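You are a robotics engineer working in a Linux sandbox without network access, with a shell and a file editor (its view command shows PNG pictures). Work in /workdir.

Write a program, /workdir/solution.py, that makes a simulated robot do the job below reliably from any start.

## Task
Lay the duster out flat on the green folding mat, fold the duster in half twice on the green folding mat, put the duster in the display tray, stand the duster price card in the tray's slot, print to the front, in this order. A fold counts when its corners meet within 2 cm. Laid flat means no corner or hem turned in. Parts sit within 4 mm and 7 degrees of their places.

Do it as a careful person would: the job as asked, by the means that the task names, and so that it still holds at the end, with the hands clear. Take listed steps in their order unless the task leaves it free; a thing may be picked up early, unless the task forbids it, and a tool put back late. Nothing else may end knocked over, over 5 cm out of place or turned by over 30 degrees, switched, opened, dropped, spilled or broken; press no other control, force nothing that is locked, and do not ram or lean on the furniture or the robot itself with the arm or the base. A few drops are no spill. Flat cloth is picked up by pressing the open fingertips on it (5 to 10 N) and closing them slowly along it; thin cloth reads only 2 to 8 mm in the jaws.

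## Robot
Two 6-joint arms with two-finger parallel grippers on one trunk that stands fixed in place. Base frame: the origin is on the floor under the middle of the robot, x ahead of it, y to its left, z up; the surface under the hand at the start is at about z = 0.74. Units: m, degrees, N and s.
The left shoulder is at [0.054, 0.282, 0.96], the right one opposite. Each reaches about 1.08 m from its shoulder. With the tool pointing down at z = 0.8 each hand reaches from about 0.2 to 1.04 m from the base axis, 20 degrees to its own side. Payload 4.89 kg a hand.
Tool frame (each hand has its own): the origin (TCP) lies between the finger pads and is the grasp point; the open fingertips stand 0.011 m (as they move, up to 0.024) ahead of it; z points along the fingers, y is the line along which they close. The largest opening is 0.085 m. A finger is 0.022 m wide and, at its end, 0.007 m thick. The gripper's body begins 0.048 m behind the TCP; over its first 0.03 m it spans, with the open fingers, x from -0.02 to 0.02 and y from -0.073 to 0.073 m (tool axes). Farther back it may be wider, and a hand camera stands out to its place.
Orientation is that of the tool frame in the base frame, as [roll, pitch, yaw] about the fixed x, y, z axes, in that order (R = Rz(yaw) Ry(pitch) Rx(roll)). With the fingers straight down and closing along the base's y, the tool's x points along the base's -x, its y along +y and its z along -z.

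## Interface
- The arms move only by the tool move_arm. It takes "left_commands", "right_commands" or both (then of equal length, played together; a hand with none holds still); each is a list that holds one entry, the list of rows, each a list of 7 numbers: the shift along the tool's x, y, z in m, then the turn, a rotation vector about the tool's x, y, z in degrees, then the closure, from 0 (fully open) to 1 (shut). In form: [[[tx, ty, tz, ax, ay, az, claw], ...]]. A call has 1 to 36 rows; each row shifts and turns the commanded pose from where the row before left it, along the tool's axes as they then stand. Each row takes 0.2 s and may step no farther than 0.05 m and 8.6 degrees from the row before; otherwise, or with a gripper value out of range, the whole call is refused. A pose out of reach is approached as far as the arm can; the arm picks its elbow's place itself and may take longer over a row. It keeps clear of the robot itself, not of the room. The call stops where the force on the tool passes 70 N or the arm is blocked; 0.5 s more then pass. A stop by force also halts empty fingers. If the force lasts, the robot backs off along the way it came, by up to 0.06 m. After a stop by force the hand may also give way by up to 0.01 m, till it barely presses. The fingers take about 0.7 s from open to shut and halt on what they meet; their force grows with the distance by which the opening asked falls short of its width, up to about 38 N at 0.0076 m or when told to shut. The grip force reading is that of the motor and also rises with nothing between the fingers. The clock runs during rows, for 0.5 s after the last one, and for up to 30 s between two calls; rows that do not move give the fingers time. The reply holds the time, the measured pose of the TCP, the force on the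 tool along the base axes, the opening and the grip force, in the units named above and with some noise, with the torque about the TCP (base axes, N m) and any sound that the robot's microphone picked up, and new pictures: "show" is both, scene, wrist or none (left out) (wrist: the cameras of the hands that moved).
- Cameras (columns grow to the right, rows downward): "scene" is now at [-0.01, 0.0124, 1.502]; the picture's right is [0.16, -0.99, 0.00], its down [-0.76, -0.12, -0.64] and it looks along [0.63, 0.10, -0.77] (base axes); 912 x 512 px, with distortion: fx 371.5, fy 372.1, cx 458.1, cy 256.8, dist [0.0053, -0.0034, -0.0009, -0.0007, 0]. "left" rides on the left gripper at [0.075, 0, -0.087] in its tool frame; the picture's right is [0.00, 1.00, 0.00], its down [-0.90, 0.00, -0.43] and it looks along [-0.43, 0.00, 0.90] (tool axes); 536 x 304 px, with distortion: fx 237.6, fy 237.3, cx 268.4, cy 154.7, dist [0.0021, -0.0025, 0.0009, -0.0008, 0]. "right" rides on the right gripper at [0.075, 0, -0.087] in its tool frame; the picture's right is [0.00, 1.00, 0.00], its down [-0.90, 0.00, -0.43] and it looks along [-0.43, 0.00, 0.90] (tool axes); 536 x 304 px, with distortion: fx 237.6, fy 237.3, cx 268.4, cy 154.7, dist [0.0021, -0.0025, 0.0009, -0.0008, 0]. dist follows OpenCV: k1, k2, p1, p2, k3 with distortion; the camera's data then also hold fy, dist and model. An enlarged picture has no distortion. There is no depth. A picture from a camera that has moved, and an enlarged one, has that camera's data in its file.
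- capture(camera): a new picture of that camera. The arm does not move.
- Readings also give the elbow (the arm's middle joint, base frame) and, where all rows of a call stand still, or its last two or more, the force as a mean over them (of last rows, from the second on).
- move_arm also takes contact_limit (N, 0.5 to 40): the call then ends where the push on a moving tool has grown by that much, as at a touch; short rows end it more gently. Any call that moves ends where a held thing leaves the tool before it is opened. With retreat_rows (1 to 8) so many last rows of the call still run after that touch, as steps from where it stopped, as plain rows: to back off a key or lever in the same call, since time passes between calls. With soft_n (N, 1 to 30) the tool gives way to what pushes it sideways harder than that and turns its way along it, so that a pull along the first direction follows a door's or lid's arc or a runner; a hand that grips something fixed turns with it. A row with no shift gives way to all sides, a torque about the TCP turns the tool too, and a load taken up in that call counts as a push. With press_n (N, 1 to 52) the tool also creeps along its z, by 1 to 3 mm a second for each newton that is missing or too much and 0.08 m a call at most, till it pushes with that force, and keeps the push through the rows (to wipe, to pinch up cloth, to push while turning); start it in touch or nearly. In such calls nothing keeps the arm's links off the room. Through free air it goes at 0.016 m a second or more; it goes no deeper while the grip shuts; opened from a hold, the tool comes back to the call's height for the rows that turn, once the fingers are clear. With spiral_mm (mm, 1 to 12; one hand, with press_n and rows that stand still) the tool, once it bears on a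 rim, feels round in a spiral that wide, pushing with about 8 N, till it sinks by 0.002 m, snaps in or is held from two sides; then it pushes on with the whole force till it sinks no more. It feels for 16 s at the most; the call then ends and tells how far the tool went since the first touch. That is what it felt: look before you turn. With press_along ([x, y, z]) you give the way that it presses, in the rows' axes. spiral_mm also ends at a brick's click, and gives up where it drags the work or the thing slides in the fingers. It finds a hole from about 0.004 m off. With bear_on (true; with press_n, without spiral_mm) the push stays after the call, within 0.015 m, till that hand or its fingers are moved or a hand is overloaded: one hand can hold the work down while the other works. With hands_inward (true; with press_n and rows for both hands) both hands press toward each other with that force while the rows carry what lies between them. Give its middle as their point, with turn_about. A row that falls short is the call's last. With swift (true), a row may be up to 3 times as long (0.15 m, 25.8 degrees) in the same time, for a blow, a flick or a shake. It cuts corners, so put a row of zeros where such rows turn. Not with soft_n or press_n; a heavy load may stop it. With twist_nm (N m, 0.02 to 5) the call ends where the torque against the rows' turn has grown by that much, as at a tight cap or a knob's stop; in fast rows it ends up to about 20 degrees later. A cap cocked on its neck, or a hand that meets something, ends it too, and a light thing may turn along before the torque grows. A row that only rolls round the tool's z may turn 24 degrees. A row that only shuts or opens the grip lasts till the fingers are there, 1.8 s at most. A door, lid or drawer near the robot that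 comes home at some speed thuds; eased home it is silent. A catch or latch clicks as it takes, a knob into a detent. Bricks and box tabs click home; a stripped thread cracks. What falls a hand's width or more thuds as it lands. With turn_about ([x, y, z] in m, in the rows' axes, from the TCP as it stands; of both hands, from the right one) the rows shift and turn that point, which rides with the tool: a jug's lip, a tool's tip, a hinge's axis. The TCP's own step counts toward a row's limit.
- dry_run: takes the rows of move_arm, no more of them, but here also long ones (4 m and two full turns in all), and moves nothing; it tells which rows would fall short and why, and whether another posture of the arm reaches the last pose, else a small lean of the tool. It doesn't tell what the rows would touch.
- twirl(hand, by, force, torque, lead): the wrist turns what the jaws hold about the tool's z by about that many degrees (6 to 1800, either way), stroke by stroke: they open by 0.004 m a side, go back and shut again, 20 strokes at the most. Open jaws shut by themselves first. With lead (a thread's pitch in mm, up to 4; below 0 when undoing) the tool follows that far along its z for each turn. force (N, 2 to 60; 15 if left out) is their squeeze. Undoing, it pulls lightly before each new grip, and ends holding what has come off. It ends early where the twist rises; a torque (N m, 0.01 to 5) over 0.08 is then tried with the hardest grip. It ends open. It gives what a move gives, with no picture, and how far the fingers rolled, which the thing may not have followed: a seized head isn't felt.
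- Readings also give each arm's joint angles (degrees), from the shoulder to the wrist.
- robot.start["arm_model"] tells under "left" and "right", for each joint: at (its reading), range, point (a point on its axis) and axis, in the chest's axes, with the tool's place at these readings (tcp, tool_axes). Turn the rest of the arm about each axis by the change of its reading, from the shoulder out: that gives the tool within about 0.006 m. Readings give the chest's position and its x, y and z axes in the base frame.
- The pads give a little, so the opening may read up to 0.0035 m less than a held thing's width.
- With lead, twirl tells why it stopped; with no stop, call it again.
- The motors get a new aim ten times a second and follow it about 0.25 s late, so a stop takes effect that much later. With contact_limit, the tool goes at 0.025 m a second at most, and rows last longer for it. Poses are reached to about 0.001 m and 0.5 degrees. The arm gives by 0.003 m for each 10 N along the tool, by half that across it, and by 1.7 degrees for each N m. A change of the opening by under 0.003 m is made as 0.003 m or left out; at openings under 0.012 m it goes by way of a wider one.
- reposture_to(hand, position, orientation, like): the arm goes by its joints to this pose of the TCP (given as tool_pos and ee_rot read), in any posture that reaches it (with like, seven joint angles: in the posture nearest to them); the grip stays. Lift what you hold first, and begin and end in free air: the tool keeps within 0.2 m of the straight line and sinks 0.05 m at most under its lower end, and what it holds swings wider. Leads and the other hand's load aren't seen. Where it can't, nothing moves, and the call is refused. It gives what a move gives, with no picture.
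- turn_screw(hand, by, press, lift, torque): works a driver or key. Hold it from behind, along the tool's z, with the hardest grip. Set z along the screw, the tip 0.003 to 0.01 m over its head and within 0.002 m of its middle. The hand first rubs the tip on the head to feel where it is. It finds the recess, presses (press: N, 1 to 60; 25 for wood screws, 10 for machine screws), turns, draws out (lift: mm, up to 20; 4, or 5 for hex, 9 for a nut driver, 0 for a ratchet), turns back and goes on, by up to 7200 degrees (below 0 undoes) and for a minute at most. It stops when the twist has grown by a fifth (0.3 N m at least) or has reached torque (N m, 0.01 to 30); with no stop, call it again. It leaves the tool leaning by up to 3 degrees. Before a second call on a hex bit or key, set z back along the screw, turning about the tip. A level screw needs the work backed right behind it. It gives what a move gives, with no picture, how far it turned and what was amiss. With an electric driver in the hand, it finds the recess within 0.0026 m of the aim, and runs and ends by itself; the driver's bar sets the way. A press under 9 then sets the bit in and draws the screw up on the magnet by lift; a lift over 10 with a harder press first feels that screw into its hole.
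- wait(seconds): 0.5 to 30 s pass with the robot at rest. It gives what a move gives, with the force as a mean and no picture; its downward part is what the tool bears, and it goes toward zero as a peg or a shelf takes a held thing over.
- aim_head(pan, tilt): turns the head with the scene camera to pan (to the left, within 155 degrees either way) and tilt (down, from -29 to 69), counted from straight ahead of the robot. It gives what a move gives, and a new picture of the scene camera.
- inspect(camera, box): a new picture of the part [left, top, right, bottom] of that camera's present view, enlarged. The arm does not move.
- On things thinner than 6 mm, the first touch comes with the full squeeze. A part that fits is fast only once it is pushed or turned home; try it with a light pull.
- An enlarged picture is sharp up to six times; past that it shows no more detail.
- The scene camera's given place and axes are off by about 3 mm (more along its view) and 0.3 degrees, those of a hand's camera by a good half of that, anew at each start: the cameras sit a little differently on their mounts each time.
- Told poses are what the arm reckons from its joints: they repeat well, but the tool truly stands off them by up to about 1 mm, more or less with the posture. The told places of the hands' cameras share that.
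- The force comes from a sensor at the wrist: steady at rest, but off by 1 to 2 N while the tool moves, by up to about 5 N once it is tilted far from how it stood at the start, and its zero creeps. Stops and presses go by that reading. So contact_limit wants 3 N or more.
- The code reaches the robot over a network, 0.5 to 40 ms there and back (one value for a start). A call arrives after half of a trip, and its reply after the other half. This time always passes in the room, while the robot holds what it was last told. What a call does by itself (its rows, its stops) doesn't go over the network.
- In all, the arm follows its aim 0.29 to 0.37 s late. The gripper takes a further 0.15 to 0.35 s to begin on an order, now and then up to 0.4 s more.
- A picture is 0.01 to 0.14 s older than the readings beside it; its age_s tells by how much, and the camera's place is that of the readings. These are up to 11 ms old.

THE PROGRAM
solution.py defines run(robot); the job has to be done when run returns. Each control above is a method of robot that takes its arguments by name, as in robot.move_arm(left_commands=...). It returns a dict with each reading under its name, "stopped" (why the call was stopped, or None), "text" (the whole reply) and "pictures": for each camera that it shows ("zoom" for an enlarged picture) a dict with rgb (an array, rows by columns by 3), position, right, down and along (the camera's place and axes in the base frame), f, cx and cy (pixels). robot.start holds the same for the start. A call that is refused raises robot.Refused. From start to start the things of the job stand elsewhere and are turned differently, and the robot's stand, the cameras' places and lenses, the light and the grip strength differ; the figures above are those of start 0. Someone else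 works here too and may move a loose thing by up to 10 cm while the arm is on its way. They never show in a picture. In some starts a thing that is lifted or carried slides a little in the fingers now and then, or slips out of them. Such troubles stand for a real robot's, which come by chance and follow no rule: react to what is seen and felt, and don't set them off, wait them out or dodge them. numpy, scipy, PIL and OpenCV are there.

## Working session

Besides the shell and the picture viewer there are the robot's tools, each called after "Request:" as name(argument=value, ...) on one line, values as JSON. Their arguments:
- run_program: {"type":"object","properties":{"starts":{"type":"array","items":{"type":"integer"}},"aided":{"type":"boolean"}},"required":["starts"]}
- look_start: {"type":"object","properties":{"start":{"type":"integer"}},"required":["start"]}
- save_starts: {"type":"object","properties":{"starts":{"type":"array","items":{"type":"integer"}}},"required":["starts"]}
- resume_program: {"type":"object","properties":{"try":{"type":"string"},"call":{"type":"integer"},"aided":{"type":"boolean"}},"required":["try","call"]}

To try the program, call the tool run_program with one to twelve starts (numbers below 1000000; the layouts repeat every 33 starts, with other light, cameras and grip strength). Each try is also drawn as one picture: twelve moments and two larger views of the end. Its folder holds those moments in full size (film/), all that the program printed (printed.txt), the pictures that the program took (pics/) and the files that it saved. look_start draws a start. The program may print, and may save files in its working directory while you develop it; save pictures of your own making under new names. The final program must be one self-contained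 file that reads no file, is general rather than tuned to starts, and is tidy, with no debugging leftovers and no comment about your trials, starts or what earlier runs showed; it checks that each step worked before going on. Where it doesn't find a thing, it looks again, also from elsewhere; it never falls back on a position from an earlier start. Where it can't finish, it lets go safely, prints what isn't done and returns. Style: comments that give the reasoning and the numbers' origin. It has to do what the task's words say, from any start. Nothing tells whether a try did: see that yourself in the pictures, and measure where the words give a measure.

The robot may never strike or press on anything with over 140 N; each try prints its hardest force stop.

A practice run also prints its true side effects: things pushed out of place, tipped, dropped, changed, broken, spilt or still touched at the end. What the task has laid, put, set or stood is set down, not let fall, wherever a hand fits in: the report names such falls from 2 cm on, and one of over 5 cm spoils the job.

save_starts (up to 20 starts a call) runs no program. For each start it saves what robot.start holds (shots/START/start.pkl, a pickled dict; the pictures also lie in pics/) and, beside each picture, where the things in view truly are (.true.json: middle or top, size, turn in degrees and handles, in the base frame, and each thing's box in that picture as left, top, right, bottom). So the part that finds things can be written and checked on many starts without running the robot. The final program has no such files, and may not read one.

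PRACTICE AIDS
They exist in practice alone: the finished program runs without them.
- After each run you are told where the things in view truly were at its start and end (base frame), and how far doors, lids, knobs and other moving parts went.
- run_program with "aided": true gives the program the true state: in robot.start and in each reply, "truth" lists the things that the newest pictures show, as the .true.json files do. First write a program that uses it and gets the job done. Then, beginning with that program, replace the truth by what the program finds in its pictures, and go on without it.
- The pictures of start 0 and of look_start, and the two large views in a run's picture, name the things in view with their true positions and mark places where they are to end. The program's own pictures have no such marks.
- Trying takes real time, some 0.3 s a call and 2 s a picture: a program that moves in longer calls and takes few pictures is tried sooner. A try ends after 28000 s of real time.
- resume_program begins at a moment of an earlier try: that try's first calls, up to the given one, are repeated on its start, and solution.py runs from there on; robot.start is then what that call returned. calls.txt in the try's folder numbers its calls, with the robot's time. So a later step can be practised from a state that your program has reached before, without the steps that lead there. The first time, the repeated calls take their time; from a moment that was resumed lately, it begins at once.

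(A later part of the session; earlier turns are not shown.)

View /workdir/view/v.png

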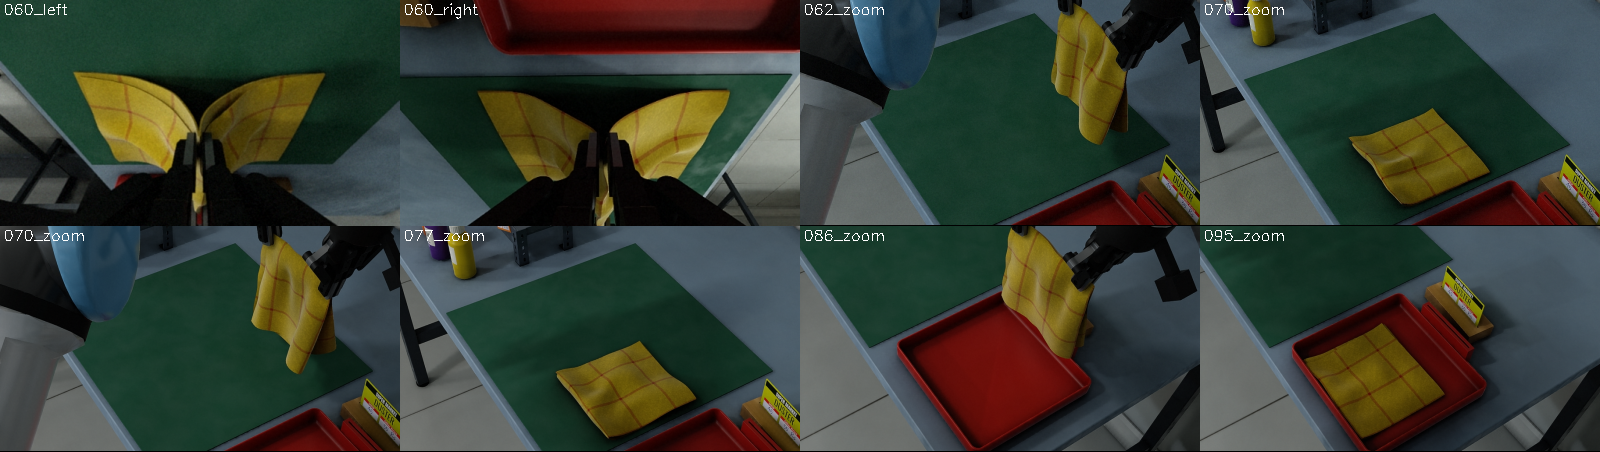

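```bash
cd /workdir; ls; wc -l src/*; cat build.sh; cat src/a1*.py
```

```text
__pycache__
build.sh
dev
lg.sh
pics
runs
shots
solution.py
src
src_old
start0
view
  237 src/a1.py
  128 src/a2.py
   70 src/a2b.py
  138 src/a3.py
  224 src/a4.py
   80 src/a5.py
  104 src/a6.py
  118 src/a7.py
   37 src/a8.py
 1136 total
cd /workdir; cat src/a*.py "$@" > solution.py; python3 -m py_compile solution.py
import re
from collections import namedtuple

import cv2
import numpy as np
from scipy import ndimage, optimize
from scipy.spatial.transform import Rotation

HANDS = ('left', 'right')
SIDE = {'left': -1, 'right': 1}
X, Y, UP = np.eye(3)
ZERO = np.zeros(3)
JAW = 0.085          # largest opening
MAT_TOP = 0.742      # the given table height and the 2 mm mat
MAT = np.array([0.40, 0.39])


class Setback(Exception):
    """A step did not work, or cannot be done as things lie."""


# ---------------------------------------------------------------- geometry

def point(x, y, z=0.):
    return np.array([x, y, z], float)


def norm(v):
    return float(np.linalg.norm(v))


def unit(v):
    return np.asarray(v, float) / max(norm(v), 1e-9)


def level(v):
    return point(v[0], v[1])


def toward(degrees):
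    return point(np.cos(np.radians(degrees)), np.sin(np.radians(degrees)))


def across(v):
    """The level direction a quarter turn to the left of v."""
    return np.cross(UP, v)


def bearing(v):
    return float(np.degrees(np.arctan2(v[1], v[0])))


def wrap(degrees):
    return (degrees + 180) % 360 - 180


# A place of a hand: the TCP, the bearing that its camera looks along (the fingers close across it),
# and the lean, a level vector in degrees that points the way the fingertips lean.
Pose = namedtuple('Pose', 'at heading lean', defaults=(ZERO,))
CAMERA = point(0.075, 0, -0.087)     # in the tool frame, as given


def axes(pose):
    swing = Rotation.from_rotvec(np.radians(np.cross(pose.lean, UP)))
    return (swing * Rotation.from_euler('z', pose.heading, degrees=True)).as_matrix() @ np.diag([-1., 1., -1.])


def shifted(pose, by):
    return pose._replace(at=pose.at + by)


def tip_length(opening):
    """How far the fingertips stand ahead of the TCP: they swing forward as they close."""
    return float(np.interp(opening, [0, 0.03, 0.04, 0.06, JAW], [0.024, 0.0235, 0.0225, 0.019, 0.011]))


def to_tips(tool, opening):
    """From the TCP to the spot under the middle of the fingertips, at the height of their lowest edge."""
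    edge = 0.011 * abs(tool[2, 0]) + (0.007 + opening / 2) * abs(tool[2, 1])
    return tip_length(opening) * tool[:, 2] - edge * UP


def on_tips(spot, heading, lean=ZERO, opening=0.):
    return Pose(spot - to_tips(axes(Pose(spot, heading, lean)), opening), heading, lean)


def hand_balls(pose, opening):
    """The hand as balls (middles, radii): fingers, links, knuckles, body, camera and wrist."""
    half = opening / 2
    balls = [(0, side * y, z, r) for side in (-1, 1) for y, z, r in
             ((half + 0.002, 0.008, 0.013), (half + 0.012, -0.022, 0.018), (0.043 + half / 4, -0.063, 0.022))]
    balls = np.array(balls + [(0, 0, -0.1, 0.042), (0, 0, -0.16, 0.042), (*CAMERA, 0.03), (0, 0, -0.24, 0.06)])
    return pose.at + balls[:, :3] @ axes(pose).T, balls[:, 3]


# ---------------------------------------------------------------- moving

class Arms:
    """Readings and moves in a work frame, which is set on the mat once that is found."""

    def __init__(self, robot):
        self.robot = robot
        self.now = robot.start
        self.origin, self.frame = MAT_TOP * UP, np.eye(3)
        self.closure = {h: float(np.clip(1 - self.width(h) / JAW, 0, 1)) for h in HANDS}

    def local(self, place):
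        return (np.asarray(place, float) - self.origin) @ self.frame

    def base(self, hand):
        return self.local(np.add(self.robot.start['chest position'], self.robot.start['arm_model'][hand]['point'][0]))

    def at(self, hand):
        return self.local(self.now[hand + '_tool_pos'])

    def tool(self, hand):
        return self.frame.T @ Rotation.from_euler('xyz', self.now[hand + '_ee_rot'], degrees=True).as_matrix()

    def force(self, hand):
        return np.array(self.now[hand + '_contact_force'], float) @ self.frame

    def width(self, hand):
        return self.now[hand + '_grip_width']

    def holds(self, hand):
        """Empty jaws read 0; a single layer of cloth or the card reads 1.3 mm or more."""
        return self.closure[hand] == 1 and self.width(hand) > 0.0007

    def tips(self, hand):
        return self.at(hand) + to_tips(self.tool(hand), self.width(hand))

    def pose(self, hand):
        tool = self.tool(hand)
        lean = unit(level(tool[:, 2])) * np.degrees(np.arccos(np.clip(-tool[2, 2], -1, 1)))
        upright = Rotation.from_rotvec(np.radians(np.cross(lean, UP))).inv().apply(tool[:, 0])
        return Pose(self.at(hand), bearing(-upright), lean)

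    # The link lengths below are read off robot.start['arm_model'].

    def plane(self, hand, pose):
        """The wrist's middle, and the bearing of the plane that the long links swing in, 0.134 m beside it."""
        wrist = pose.at - 0.242 * axes(pose)[:, 2] - self.base(hand)
        return wrist, bearing(wrist) - SIDE[hand] * np.degrees(np.arcsin(0.134 / max(norm(wrist[:2]), 0.2)))

    def reaches(self, hand, pose):
        """The two long links span 0.817 m; 2 cm are kept in hand, as a straight elbow follows badly."""
        wrist, plane = self.plane(hand, pose)
        normal = toward(plane + 90)
        span = wrist + 0.1 * unit(np.cross(normal, axes(pose)[:, 2]))
        return norm(span - (span @ normal) * normal) < 0.797

    def twist(self, hand, pose):
        """About the reading of the last joint, which stops at 175 degrees either way."""
        return wrap(pose.heading - self.plane(hand, pose)[1])

    def reach(self, hand, spot, heading, lean=ZERO, opening=0., square=False, most=55):
        """The fingertips on spot, leaning away from the shoulder no more than it takes to get there.

        With square the lean stays across the closing line, so that both fingers stand equally low."""
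        out = unit(level(spot - self.base(hand)))
        if square:
            out = toward(heading) * np.sign(out @ toward(heading))
        for extra in np.arange(0, 90, 1.5):
            pose = on_tips(spot, heading, lean + extra * out, opening)
            if norm(pose.lean) > most:
                break
            if self.reaches(hand, pose):
                return pose
        raise Setback(f'a place is out of the {hand} hand\'s reach')

    def rows(self, ways, step):
        """Rows that lead the hands through their lists of poses in step, and the row that ends each leg."""
        now = {h: self.pose(h) for h in ways}
        rows, ends = {h: [] for h in ways}, []
        for leg in zip(*ways.values()):
            goal = dict(zip(ways, leg))
            turn = {h: wrap(goal[h].heading - now[h].heading) for h in ways}
            for h in ways:      # the long way round where the short one would run into the joint's stop
                turn[h] += 360 * round((self.twist(h, goal[h]) - self.twist(h, now[h]) - turn[h]) / 360)
            count = 1 + int(max(max(norm(goal[h].at - now[h].at) / step,
                                    np.hypot(turn[h], norm(goal[h].lean - now[h].lean)) / 8) for h in ways))
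            for h in ways:
                a, b = now[h], goal[h]
                track = [axes(Pose(None, a.heading + turn[h] * k, a.lean + (b.lean - a.lean) * k))
                         for k in np.linspace(0, 1, count + 1)]
                rows[h] += [[*(p.T @ (b.at - a.at) / count), *Rotation.from_matrix(p.T @ q).as_rotvec(degrees=True)]
                            for p, q in zip(track, track[1:])]
            now = goal
            ends.append(len(rows[h]))
        return rows, ends

    def send(self, rows, **options):
        commands = {h + '_commands': [[[float(x) for x in row] for row in rows[h]]] for h in rows}
        self.now = self.robot.move_arm(**commands, **options)
        for h in rows:
            self.closure[h] = rows[h][-1][6]
        for k in self.now:  #D
            if 'reach' in k: print('  REACH', k[:5], self.now[k])  #D
        return self.now['stopped']

    def move(self, ways, step=0.045, opening=None, rest=0, **options):
        """Takes each hand through its poses; tells whether all got to the last one."""
        rows, ends = self.rows(ways, step)
        for h in ways:
            closure = self.closure[h] if opening is None else 1 - opening / JAW
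            rows[h] = [row + [closure] for row in rows[h] + [[0.] * 6] * rest]
        for first in range(0, ends[-1] + rest, 36):
            stopped = self.send({h: rows[h][first:first + 36] for h in ways}, **options)
            if stopped:
                print('  MOVE', stopped[:90])  #D
                return False
        miss = max(norm(self.at(h) - ways[h][-1].at) for h in ways)  #D
        if miss > 0.006: print('  MISS', round(miss, 3), list(ways))  #D
        return all(norm(self.at(h) - ways[h][-1].at) < 0.012 for h in ways)

    def grip(self, hands, openings, **options):
        """Runs the jaws through these openings. The hair of a shift keeps each row at 0.2 s."""
        return self.send({h: [[0.0004 * (-1) ** k, 0, 0, 0, 0, 0, 1 - opening / JAW]
                              for k, opening in enumerate(openings)] for h in hands}, **options)

    def aside(self, hand, by):
        """The present pose, shifted, and leaning more if it must."""
        return self.reach(hand, self.tips(hand) + by, *self.pose(hand)[1:], self.width(hand), most=70)

    def rise(self, hands, by, **options):
        return self.move({h: [self.aside(h, by * UP)] for h in hands}, **options)

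    def gaze(self, hand, target, distance, heading, lean=ZERO):
        """The pose whose camera has target at this distance, in the part of its picture that the fingers leave free."""
        out = unit(level(target - self.base(hand)))
        sight = unit([-0.29, 0, 1])      # in the tool frame: midway between the picture's top and the fingertips
        for extra in np.arange(0, 45, 2.):
            pose = Pose(target, heading, lean + extra * out)
            pose = shifted(pose, -axes(pose) @ (CAMERA + distance * sight))
            if self.reaches(hand, pose):
                break
        return pose
```

```bash
cd /workdir; cat src/a3*.py src/a4*.py
```

```text
DUSTER = 0.317       # its side
CHECK = 0.059        # the pitch of its five red lines each way; the outer ones run 0.04 m from the hems
CLOTH = 0.002        # the height of one layer
# Corners and hems are counted round from the front left; hem k runs from corner k to the next.
CORNERS = np.array([(-1, -1, 0), (1, -1, 0), (1, 1, 0), (-1, 1, 0)]) * DUSTER / 2
FRONT, RIGHT, BACK, LEFT = range(4)
Corner = namedtuple('Corner', 'at inward merit')


def line_through(places):
    """A point of the best line, its direction from the first place to the last, and the scatter about it."""
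    middle = places.mean(0)
    _, spread, directions = np.linalg.svd(places - middle, full_matrices=False)
    return middle, directions[0] * np.sign(directions[0] @ (places[-1] - places[0])), spread[1] / len(places) ** 0.5


class Duster:
    """The duster as one patch shows it."""

    def __init__(self, patch, mask):
        self.patch, self.mask = patch, mask
        self.stripes = patch.stripes() * ndimage.binary_erosion(mask, iterations=2)
        self.cells = patch.places[mask]
        self.middle, self.area = self.cells.mean(0), mask.sum() * patch.pitch ** 2
        rim = ndimage.gaussian_filter1d(patch.outline(mask), 1.5, axis=0, mode='wrap')
        way = np.r_[0, np.cumsum(np.linalg.norm(np.diff(rim, axis=0), axis=1))]
        self.rim = np.stack([np.interp(np.arange(0, way[-1], 0.002), way, c) for c in rim.T], 1)     # every 2 mm
        self.square = self.check()
        self.ends, self.bows = self.quadrangle()

    def inward(self, place, radius=0.04):
        near = np.linalg.norm(self.cells - place, axis=1) < radius
        return unit(level(self.cells[near].mean(0) - place))

    def corner(self, k):
        """A true corner is square, has straight hems, and a red line meets each hem some 0.04 m from it."""
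        tip = self.rim[k]
        hems = [line_through(self.rim.take(k + side * np.arange(3, 21), axis=0, mode='wrap')) for side in (-1, 1)]
        a, b = hems[0][1], hems[1][1]
        angle = np.degrees(np.arccos(np.clip(a @ b, -1, 1)))
        blunt = max(abs(across(d) @ (tip - p)) for p, d, _ in hems)
        shape = np.exp(-((angle - 92) / 35) ** 2 - ((hems[0][2] + hems[1][2]) / 0.003) ** 2 - (blunt / 0.007) ** 2)
        reach, run = np.linspace(0.031, 0.043, 13)[:, None, None], np.linspace(0.005, 0.04, 18)[:, None]
        check = min(self.patch.sample(self.stripes, tip + reach * p + run * q).mean(1).max() for p, q in ((a, b), (b, a)))
        return Corner(tip, self.inward(tip), shape * (0.4 + 0.6 * min(check / 0.08, 1)))

    def corners(self):
        """Every place where the outline juts out, with its merit (0 to 1) as a corner of the cloth."""
        jut = np.linalg.norm(self.rim - (np.roll(self.rim, 10, 0) + np.roll(self.rim, -10, 0)) / 2, axis=1)
        outside = self.patch.sample(ndimage.uniform_filter(self.mask.astype(float), int(0.03 / self.patch.pitch)), self.rim) < 0.46
        peaks = (jut == ndimage.maximum_filter1d(jut, 17, mode='wrap')) & (jut > 0.004) & outside
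        return [self.corner(k) for k in np.flatnonzero(peaks)]

    def handles(self):
        """The two places, from left to right, that are most likely the ends of one hem."""
        def worth(pair):
            a, b = pair
            span, line = norm(b.at - a.at), unit(b.at - a.at)
            one_sided = abs(np.sign((self.cells - a.at) @ across(line)).mean())
            return (a.merit + b.merit + 0.4 * one_sided + 8 * min(span, 0.3) - 30 * max(span - DUSTER - 0.02, 0)
                    - 1.5 * (1 - line[0]))
        corners = self.corners()
        return max(((a, b) for a in corners for b in corners if b.at[0] > a.at[0]), key=worth)

    def check(self):
        """Where the duster would lie if it were flat, going by the turn and the phase of its check."""
        weights = (self.stripes[self.mask] - 0.04).clip(0)
        cells, weights = self.cells[weights > 0], weights[weights > 0]

        def wave(turn):
            return weights @ np.exp(2j * np.pi * (cells @ toward(turn)) / CHECK)
        turn = max(np.arange(-45., 45), key=lambda turn: abs(wave(turn)) + abs(wave(turn + 90)))
        middle = ZERO
        for along in (turn, turn + 90):
            seen = self.rim @ toward(along)
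            line = np.angle(wave(along)) * CHECK / (2 * np.pi)
            middle = middle + toward(along) * (line + CHECK * round(((seen.min() + seen.max()) / 2 - line) / CHECK))
        return Thing(middle, turn)

    def quadrangle(self):
        """The outline's farthest places along the check's diagonals, in the order of CORNERS, and how far each side bows."""
        picks = [np.argmax(self.rim @ toward(self.square.turn + bearing(corner))) for corner in CORNERS]
        ends, bows = self.rim[picks], []
        for a, b in zip(picks, np.roll(picks, -1)):
            arcs = [np.arange(p, p + (q - p) % len(self.rim) + 1) for p, q in ((a, b), (b, a))]
            side = self.rim.take(min(arcs, key=len), axis=0, mode='wrap')
            bows.append(np.abs((side - self.rim[a]) @ across(unit(self.rim[b] - self.rim[a]))).max())
        return ends * [1, 1, 0], np.array(bows)

    def folds(self):
        """0, 1 or 2 if the duster lies neatly flat, folded once from side to side, or folded twice; else None.

        The least that turns in at a corner or hem is some 0.02 m; layers 0.02 m out of line widen a fold by 0.01 m."""
        sides = np.linalg.norm(np.roll(self.ends, -1, 0) - self.ends, axis=1)
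        skew = abs(norm(self.ends[0] - self.ends[2]) - norm(self.ends[1] - self.ends[3]))
        miss = np.linalg.norm(placed(CORNERS, self.square) - self.ends, axis=1).max()
        whole, half = (sides > 0.3) & (sides < DUSTER + 0.015), (sides > 0.14) & (sides < DUSTER / 2 + 0.015)
        if whole.all() and miss < 0.012 and self.bows.max() < 0.011:
            return 0
        if skew < 0.02 and self.bows.max() < 0.016 and half[[FRONT, BACK]].all():
            return 1 if whole[[LEFT, RIGHT]].all() else 2 if half.all() else None
        return None

    def red_line(self, near, along, offsets):
        """Which of these offsets, to the left of the stretch from near along a way, has the most red on it."""
        run = np.linspace(0, 1, 25)[:, None] * along
        return max(offsets, key=lambda offset: self.patch.sample(self.stripes, near + offset * across(unit(along)) + run).mean())

    def midway(self, hem):
        """Where the check's middle line meets this side of the outline, and the direction inward from there."""
        inward = toward(self.square.turn + 90 * (hem + 1))
        near = (self.ends[hem] + self.ends[(hem + 1) % 4]) / 2
        near = near + across(inward) * self.red_line(near + 0.01 * inward, 0.05 * inward, np.linspace(-0.015, 0.015, 31))
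        rim = self.rim[np.linalg.norm(self.rim - near, axis=1) < 0.03] - near
        if not len(rim):
            raise Setback('the duster has no straight edge where one should be')
        return near + inward * (rim[np.argsort(np.abs(rim @ across(inward)))[:8]] @ inward).mean(), inward

    def offset(self, view, place):
        """How far outline and check round place lie, in a close view, from where they were seen; None if gone."""
        close = Patch([view], point(*place[:2], CLOTH), 0.05)
        cloth = ndimage.binary_closing(np.pad(close.yellowish(), 3, 'edge'), iterations=2)[3:-3, 3:-3]
        now = np.dstack([cloth, 2 * close.stripes() * cloth]).astype(np.float32)
        then = np.dstack([self.patch.sample(image, close.places) for image in (self.mask, 2 * self.stripes)])
        now, then = (cv2.GaussianBlur(image, (0, 0), 1.5) for image in (now, then))
        play = 16       # mm
        misfit = cv2.matchTemplate(now, then[play:-play, play:-play], cv2.TM_SQDIFF) / (101 - 2 * play) ** 2
        shifts = np.moveaxis(np.mgrid[-play:play + 1, -play:play + 1], 0, -1)[..., ::-1]
        best = np.unravel_index(np.argmin(misfit + 1e-5 * (shifts ** 2).sum(-1)), misfit.shape)
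        print('  offset', shifts[best], round(float(misfit[best]), 3))  #D
        return shifts[best] @ close.steps if misfit[best] < 0.1 else None


def find_duster(patch):
    mask = patch.piece(patch.yellowish(), 0.004, 0.67, 0.93)
    return None if mask is None else Duster(patch, mask)


# ---------------------------------------------------------------- looking round, and the hands' basic moves

Grasp = namedtuple('Grasp', 'spot heading lean swing', defaults=(ZERO, 0.))


class Hands(Arms):
    def __init__(self, robot):
        super().__init__(robot)
        self.tray = self.stand = None
        self.span, self.grips = 0., {}
        self.mount = {}      # each hand's camera in its tool frame
        for h in HANDS:
            view = View(robot.start['pictures'][h], self)
            view.eye, view.axes = (view.eye - self.at(h)) @ self.tool(h), view.axes @ self.tool(h)
            self.mount[h] = view

    def zoom(self, hand, places):
        """An enlarged view of these places from the hand's camera."""
        camera = self.mount[hand]
        at = camera.pixels((np.asarray(places) - self.at(hand)) @ self.tool(hand))
        size = np.array(camera.rgb.shape[1::-1])
        low = np.clip(at.min(0), 0, size - 20)
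        high = np.clip(at.max(0), low + 20, size)
        picture = self.robot.inspect(camera=hand, box=[int(x) for x in (*low, *high)])['pictures']['zoom']
        keep(self, picture)  #D
        return View(picture, self)

    def shown(self, hand):
        keep(self, self.now['pictures'][hand])  #D
        return View(self.now['pictures'][hand], self)

    def set_frame(self, middle, turn):
        self.origin = self.origin + self.frame @ middle
        self.frame = self.frame @ Rotation.from_euler('z', turn, degrees=True).as_matrix()

    def find_work(self):
        """Sets the work frame on the mat: x toward the tray, y away from the table's front."""
        picture = self.robot.start['pictures']['scene']
        for pan in (0, -35, 35, -70, 70, None):
            mat = find_mat(View(picture, self), point(0.65, 0), (0.6, 1.0))
            if mat or pan is None:
                break
            # The hands may be in the way, so they are drawn back before the head looks round.
            self.move({h: [Pose(point(0.35, -SIDE[h] * 0.5, 0.35), -SIDE[h] * 30)] for h in HANDS})
            picture = self.robot.aim_head(pan=pan, tilt=45)['pictures']['scene']
        if not mat:
            raise Setback('the green mat is nowhere to be seen')
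        self.set_frame(*mat)
        self.near, self.far = sorted(HANDS, key=lambda h: norm(self.base(h)))
        self.look_out(show='wrist')
        mat = find_mat(self.shown(self.near), ZERO, 0.5)
        print('mat', mat)  #D
        if mat and norm(mat[0]) < 0.03:
            self.set_frame(*mat)

    def facing(self, hand, place):
        """The side of the mat that the hand looks along when it looks away from its shoulder."""
        return 90 * round(bearing(place - self.base(hand)) / 90)

    def look_out(self, **options):
        """One hand goes high over the mat and the other over the tray's side of it, leaning clear of the first."""
        mat, side = point(0, 0.01), point(0.32, 0.03)
        lean = ZERO if self.far == 'right' else 25 * Y
        self.move({self.near: [self.gaze(self.near, mat, 0.58, self.facing(self.near, mat))],
                   self.far: [self.gaze(self.far, side, 0.55, self.facing(self.far, side), lean)]},
                  opening=JAW, rest=1, **options)

    def survey(self):
        """Finds the duster, and notes where tray and card stand are now."""
        self.look_out()
        beside = [self.zoom(self.far, box((0.08, 0.52), (-0.25, 0.38), (0,)))]
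        self.tray = find_tray(beside, point(0.33, 0)) or self.tray
        self.stand = find_stand(beside, point(0.33, 0.1)) or self.stand
        # Two halves, one after the other along the picture's short side, give about 1 mm a pixel.
        along = toward(self.facing(self.near, ZERO))
        views = [self.zoom(self.near, placed(box(part, (-0.25, 0.25), (0,)), Thing(ZERO, bearing(along))))
                 for part in ((-0.24, 0.04), (0.03, 0.33))]
        duster = find_duster(Patch(views, point(0, 0.03, CLOTH), 0.32))
        seen(self, duster, views)  #D
        if duster is None:
            raise Setback('the duster is not on the mat')
        return duster

    def clearance(self, pose, opening):
        """The hand's distance from tray, card and stand, and from the goods beyond the mat's other side."""
        middles, radii = hand_balls(pose, opening)
        blocks = [(Thing(point(-0.46, 0), 0), point(0.2, 0.6, 0.11))]
        if self.tray:
            slot = Thing(placed(SLOT_BACK * Y, self.tray), self.tray.turn)
            blocks += [(Thing(placed(0.108 * toward(a), self.tray), self.tray.turn + a), point(0.003, 0.11, RIM))
                       for a in (0, 90, 180, 270)] + [(slot, point(0.055, 0.006, SLOT_TOP))]
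        if self.stand:
            blocks += [(self.stand, point(0.06, 0.025, STAND_TOP)), (self.stand, point(0.05, 0.003, CARD_TOP))]
        gaps = []
        for thing, half in blocks:
            along = toward(thing.turn)
            outside = np.abs((middles - thing.at) @ np.array([along, across(along), UP]).T) - half
            gaps.append((np.linalg.norm(outside.clip(0), axis=1) - radii).min())
        return min(gaps)

    def stance(self, hand, grasp, opening, play=0):
        """The pose for a grasp: either way round, turned by up to play and tilted as reach and neighbours ask."""
        options = []
        for turn in np.arange(-play, play + 1, 15):
            for heading in (grasp.heading + turn, grasp.heading + turn + 180):
                for tilt in (0, 10, -10, 20, -20, 30, -30):
                    try:
                        pose = self.reach(hand, grasp.spot, heading, grasp.lean + tilt * toward(heading), opening,
                                          square=opening > 0, most=45)
                    except Setback:
                        continue
                    twist, gap = self.twist(hand, pose), self.clearance(pose, opening)
                    if max(abs(twist), abs(twist + grasp.swing - turn)) < 155 and gap > -0.002:
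                        cost = (norm(pose.lean - grasp.lean) + 0.6 * abs(turn) + 3000 * max(0.008 - gap, 0)
                                + 0.02 * abs(twist - self.twist(hand, self.pose(hand))))
                        options.append((cost, len(options), pose))
        if not options:
            raise Setback(f'the {hand} hand cannot get at the duster there')
        return min(options)[2]

    def close_in(self, duster, spots, poses, opening):
        """Hovers over the spots and looks: gives the poses as the close views correct them."""
        self.move({h: [self.reach(h, spots[h] - 0.1 * axes(p)[:, 2] + 0.01 * UP, *p[1:], opening, most=70)]
                   for h, p in poses.items()}, opening=opening, rest=1, show='wrist')
        offsets = {h: duster.offset(self.shown(h), spots[h]) for h in poses}
        if any(offset is None for offset in offsets.values()):
            raise Setback('the duster no longer lies where it was seen')
        return {h: shifted(poses[h], offsets[h]) for h in poses}

    def touch_down(self, poses, opening):
        """The last rows are short, as the arm cuts corners and the cloth may lie higher than thought."""
        if not self.move({h: [shifted(p, z * UP) for z in (0.03, 0.01, 0)] for h, p in poses.items()}, opening=opening):
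            raise Setback('a hand did not get down to the duster')

    def squeeze(self, hands, opening, force):
        """Presses the open fingertips on, shuts them in 2 s and lifts a little; gives the hands that hold nothing."""
        stopped = self.grip(hands, [opening] * 5 + list(np.linspace(opening, 0, 11)[1:]) + [0] * 3, press_n=force)
        for _ in range(2):      # a pleat that gives way between the pads ends the call early
            if stopped or max(self.width(h) for h in hands) > 0.012:
                stopped = self.grip(hands, [0] * 6, press_n=force)
        if not self.rise(hands, 0.012):      # so does one that is drawn thin as it is lifted
            self.rise(hands, 0.008)
        print(' squeeze', [self.width(h) for h in hands])  #D
        return [h for h in hands if not self.holds(h)]

    def pinch(self, duster, grasps, opening, force, play=0):
        """Pinches the duster up at each grasp. After a miss the hand tries wider and farther in."""
        poses = {h: self.stance(h, grasp, opening, play) for h, grasp in grasps.items()}
        print(' stance', *[(h, round(p.heading), p.lean[:2].round()) for h, p in poses.items()])  #D
        poses = self.close_in(duster, {h: grasp.spot for h, grasp in grasps.items()}, poses, opening)
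        for _ in range(3):
            self.touch_down(poses, opening)
            empty = self.squeeze(list(poses), opening, force)
            if not empty:
                return
            poses = {h: shifted(poses[h], 0.01 * toward(grasps[h].heading) + 0.004 * UP) for h in empty}
            opening = min(opening + 0.01, 0.075)
        raise Setback('the duster could not be pinched up')

    def line(self):
        """The middle of the line from the left hand's fingertips to the right one's, and its bearing."""
        left, right = (self.tips(h) for h in HANDS)
        return (left + right) / 2, bearing(right - left)

    def lift(self, height, **options):
        """Notes how the hands hold the duster, relative to that line, and lifts it."""
        (x, y, _), turn = self.line()
        self.span = norm(level(self.tips('right') - self.tips('left')))
        self.grips = {h: self.pose(h).heading - turn for h in HANDS}
        self.carry([(x, y, height, turn)], **options)

    def carry(self, stations, splay=0, lean=ZERO, step=0.03, **options):
        """Takes that line through stations (x, y, z, bearing); splay leans the fingers toward each other."""
        arrived = self.move({h: [self.reach(h, point(x, y, z) + SIDE[h] * toward(turn) * self.span / 2, self.grips[h] + turn,
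                                            lean - SIDE[h] * splay * toward(turn)) for x, y, z, turn in stations]
                             for h in HANDS}, step, **options)
        if not all(self.holds(h) for h in HANDS):
            raise Setback('the duster slipped from the fingers')
        if not arrived:
            raise Setback('the hands could not follow their way')

    def tauten(self, tension, most):
        """Moves the hands apart till the cloth between them pulls with tension, or they are most apart."""
        line = unit(level(self.tips('right') - self.tips('left')))

        def pull(more):
            self.move({h: [shifted(self.pose(h), SIDE[h] * line * more / 2)] for h in HANDS}, rest=2)
            trace.append(f"{(self.tips('right') - self.tips('left')) @ line:.3f}:{(self.force('left') - self.force('right')) @ line / 2:.1f}")  #D
            return (self.force('left') - self.force('right')) @ line / 2
        # The readings' zero creeps, so it is taken anew where giving slack no longer lowers them.
        zero = (self.force('left') - self.force('right')) @ line / 2
        for _ in range(4):
            if zero < 0.8:
                break
            before, zero = zero, pull(-0.008)
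            if before - zero < 0.5:
                break
        felt = 0.
        for _ in range(16):
            self.span = (self.tips('right') - self.tips('left')) @ line
            if abs(felt - tension) < 0.8 or (felt < tension and self.span > most):
                break
            more = 0.01 if felt < 0.4 else 0.004 if felt < tension else -min(0.001 * (1 + felt - tension), 0.01)
            felt = pull(more) - zero
        print(' taut', round(zero, 1), *trace); trace.clear()  #D

    def let_go(self, hands, opening):
        self.grip(hands, [opening] * 3)
        self.rise(hands, 0.09)

    def stroke(self, poses, ways, force, opening=0., pace=0.03):
        """Presses the fingertips on the cloth and draws them along ways, at pace m a second."""
        self.touch_down(poses, opening)
        count = int(max(norm(way) for way in ways.values()) / (0.2 * pace)) + 2
        rows = {}
        for h, way in ways.items():
            shift = way @ self.tool(h)
            # Rows that all but stand still give the pressure time to build, and the arm time to arrive.
            rows[h] = [[*step, 0, 0, 0, 1 - opening / JAW] for step in
                       [unit(shift) * 0.0002] * 5 + [shift / count] * count + [unit(shift) * 0.0002] * 2]
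        self.send(rows, press_n=force)
        self.rise(poses, 0.05)
```

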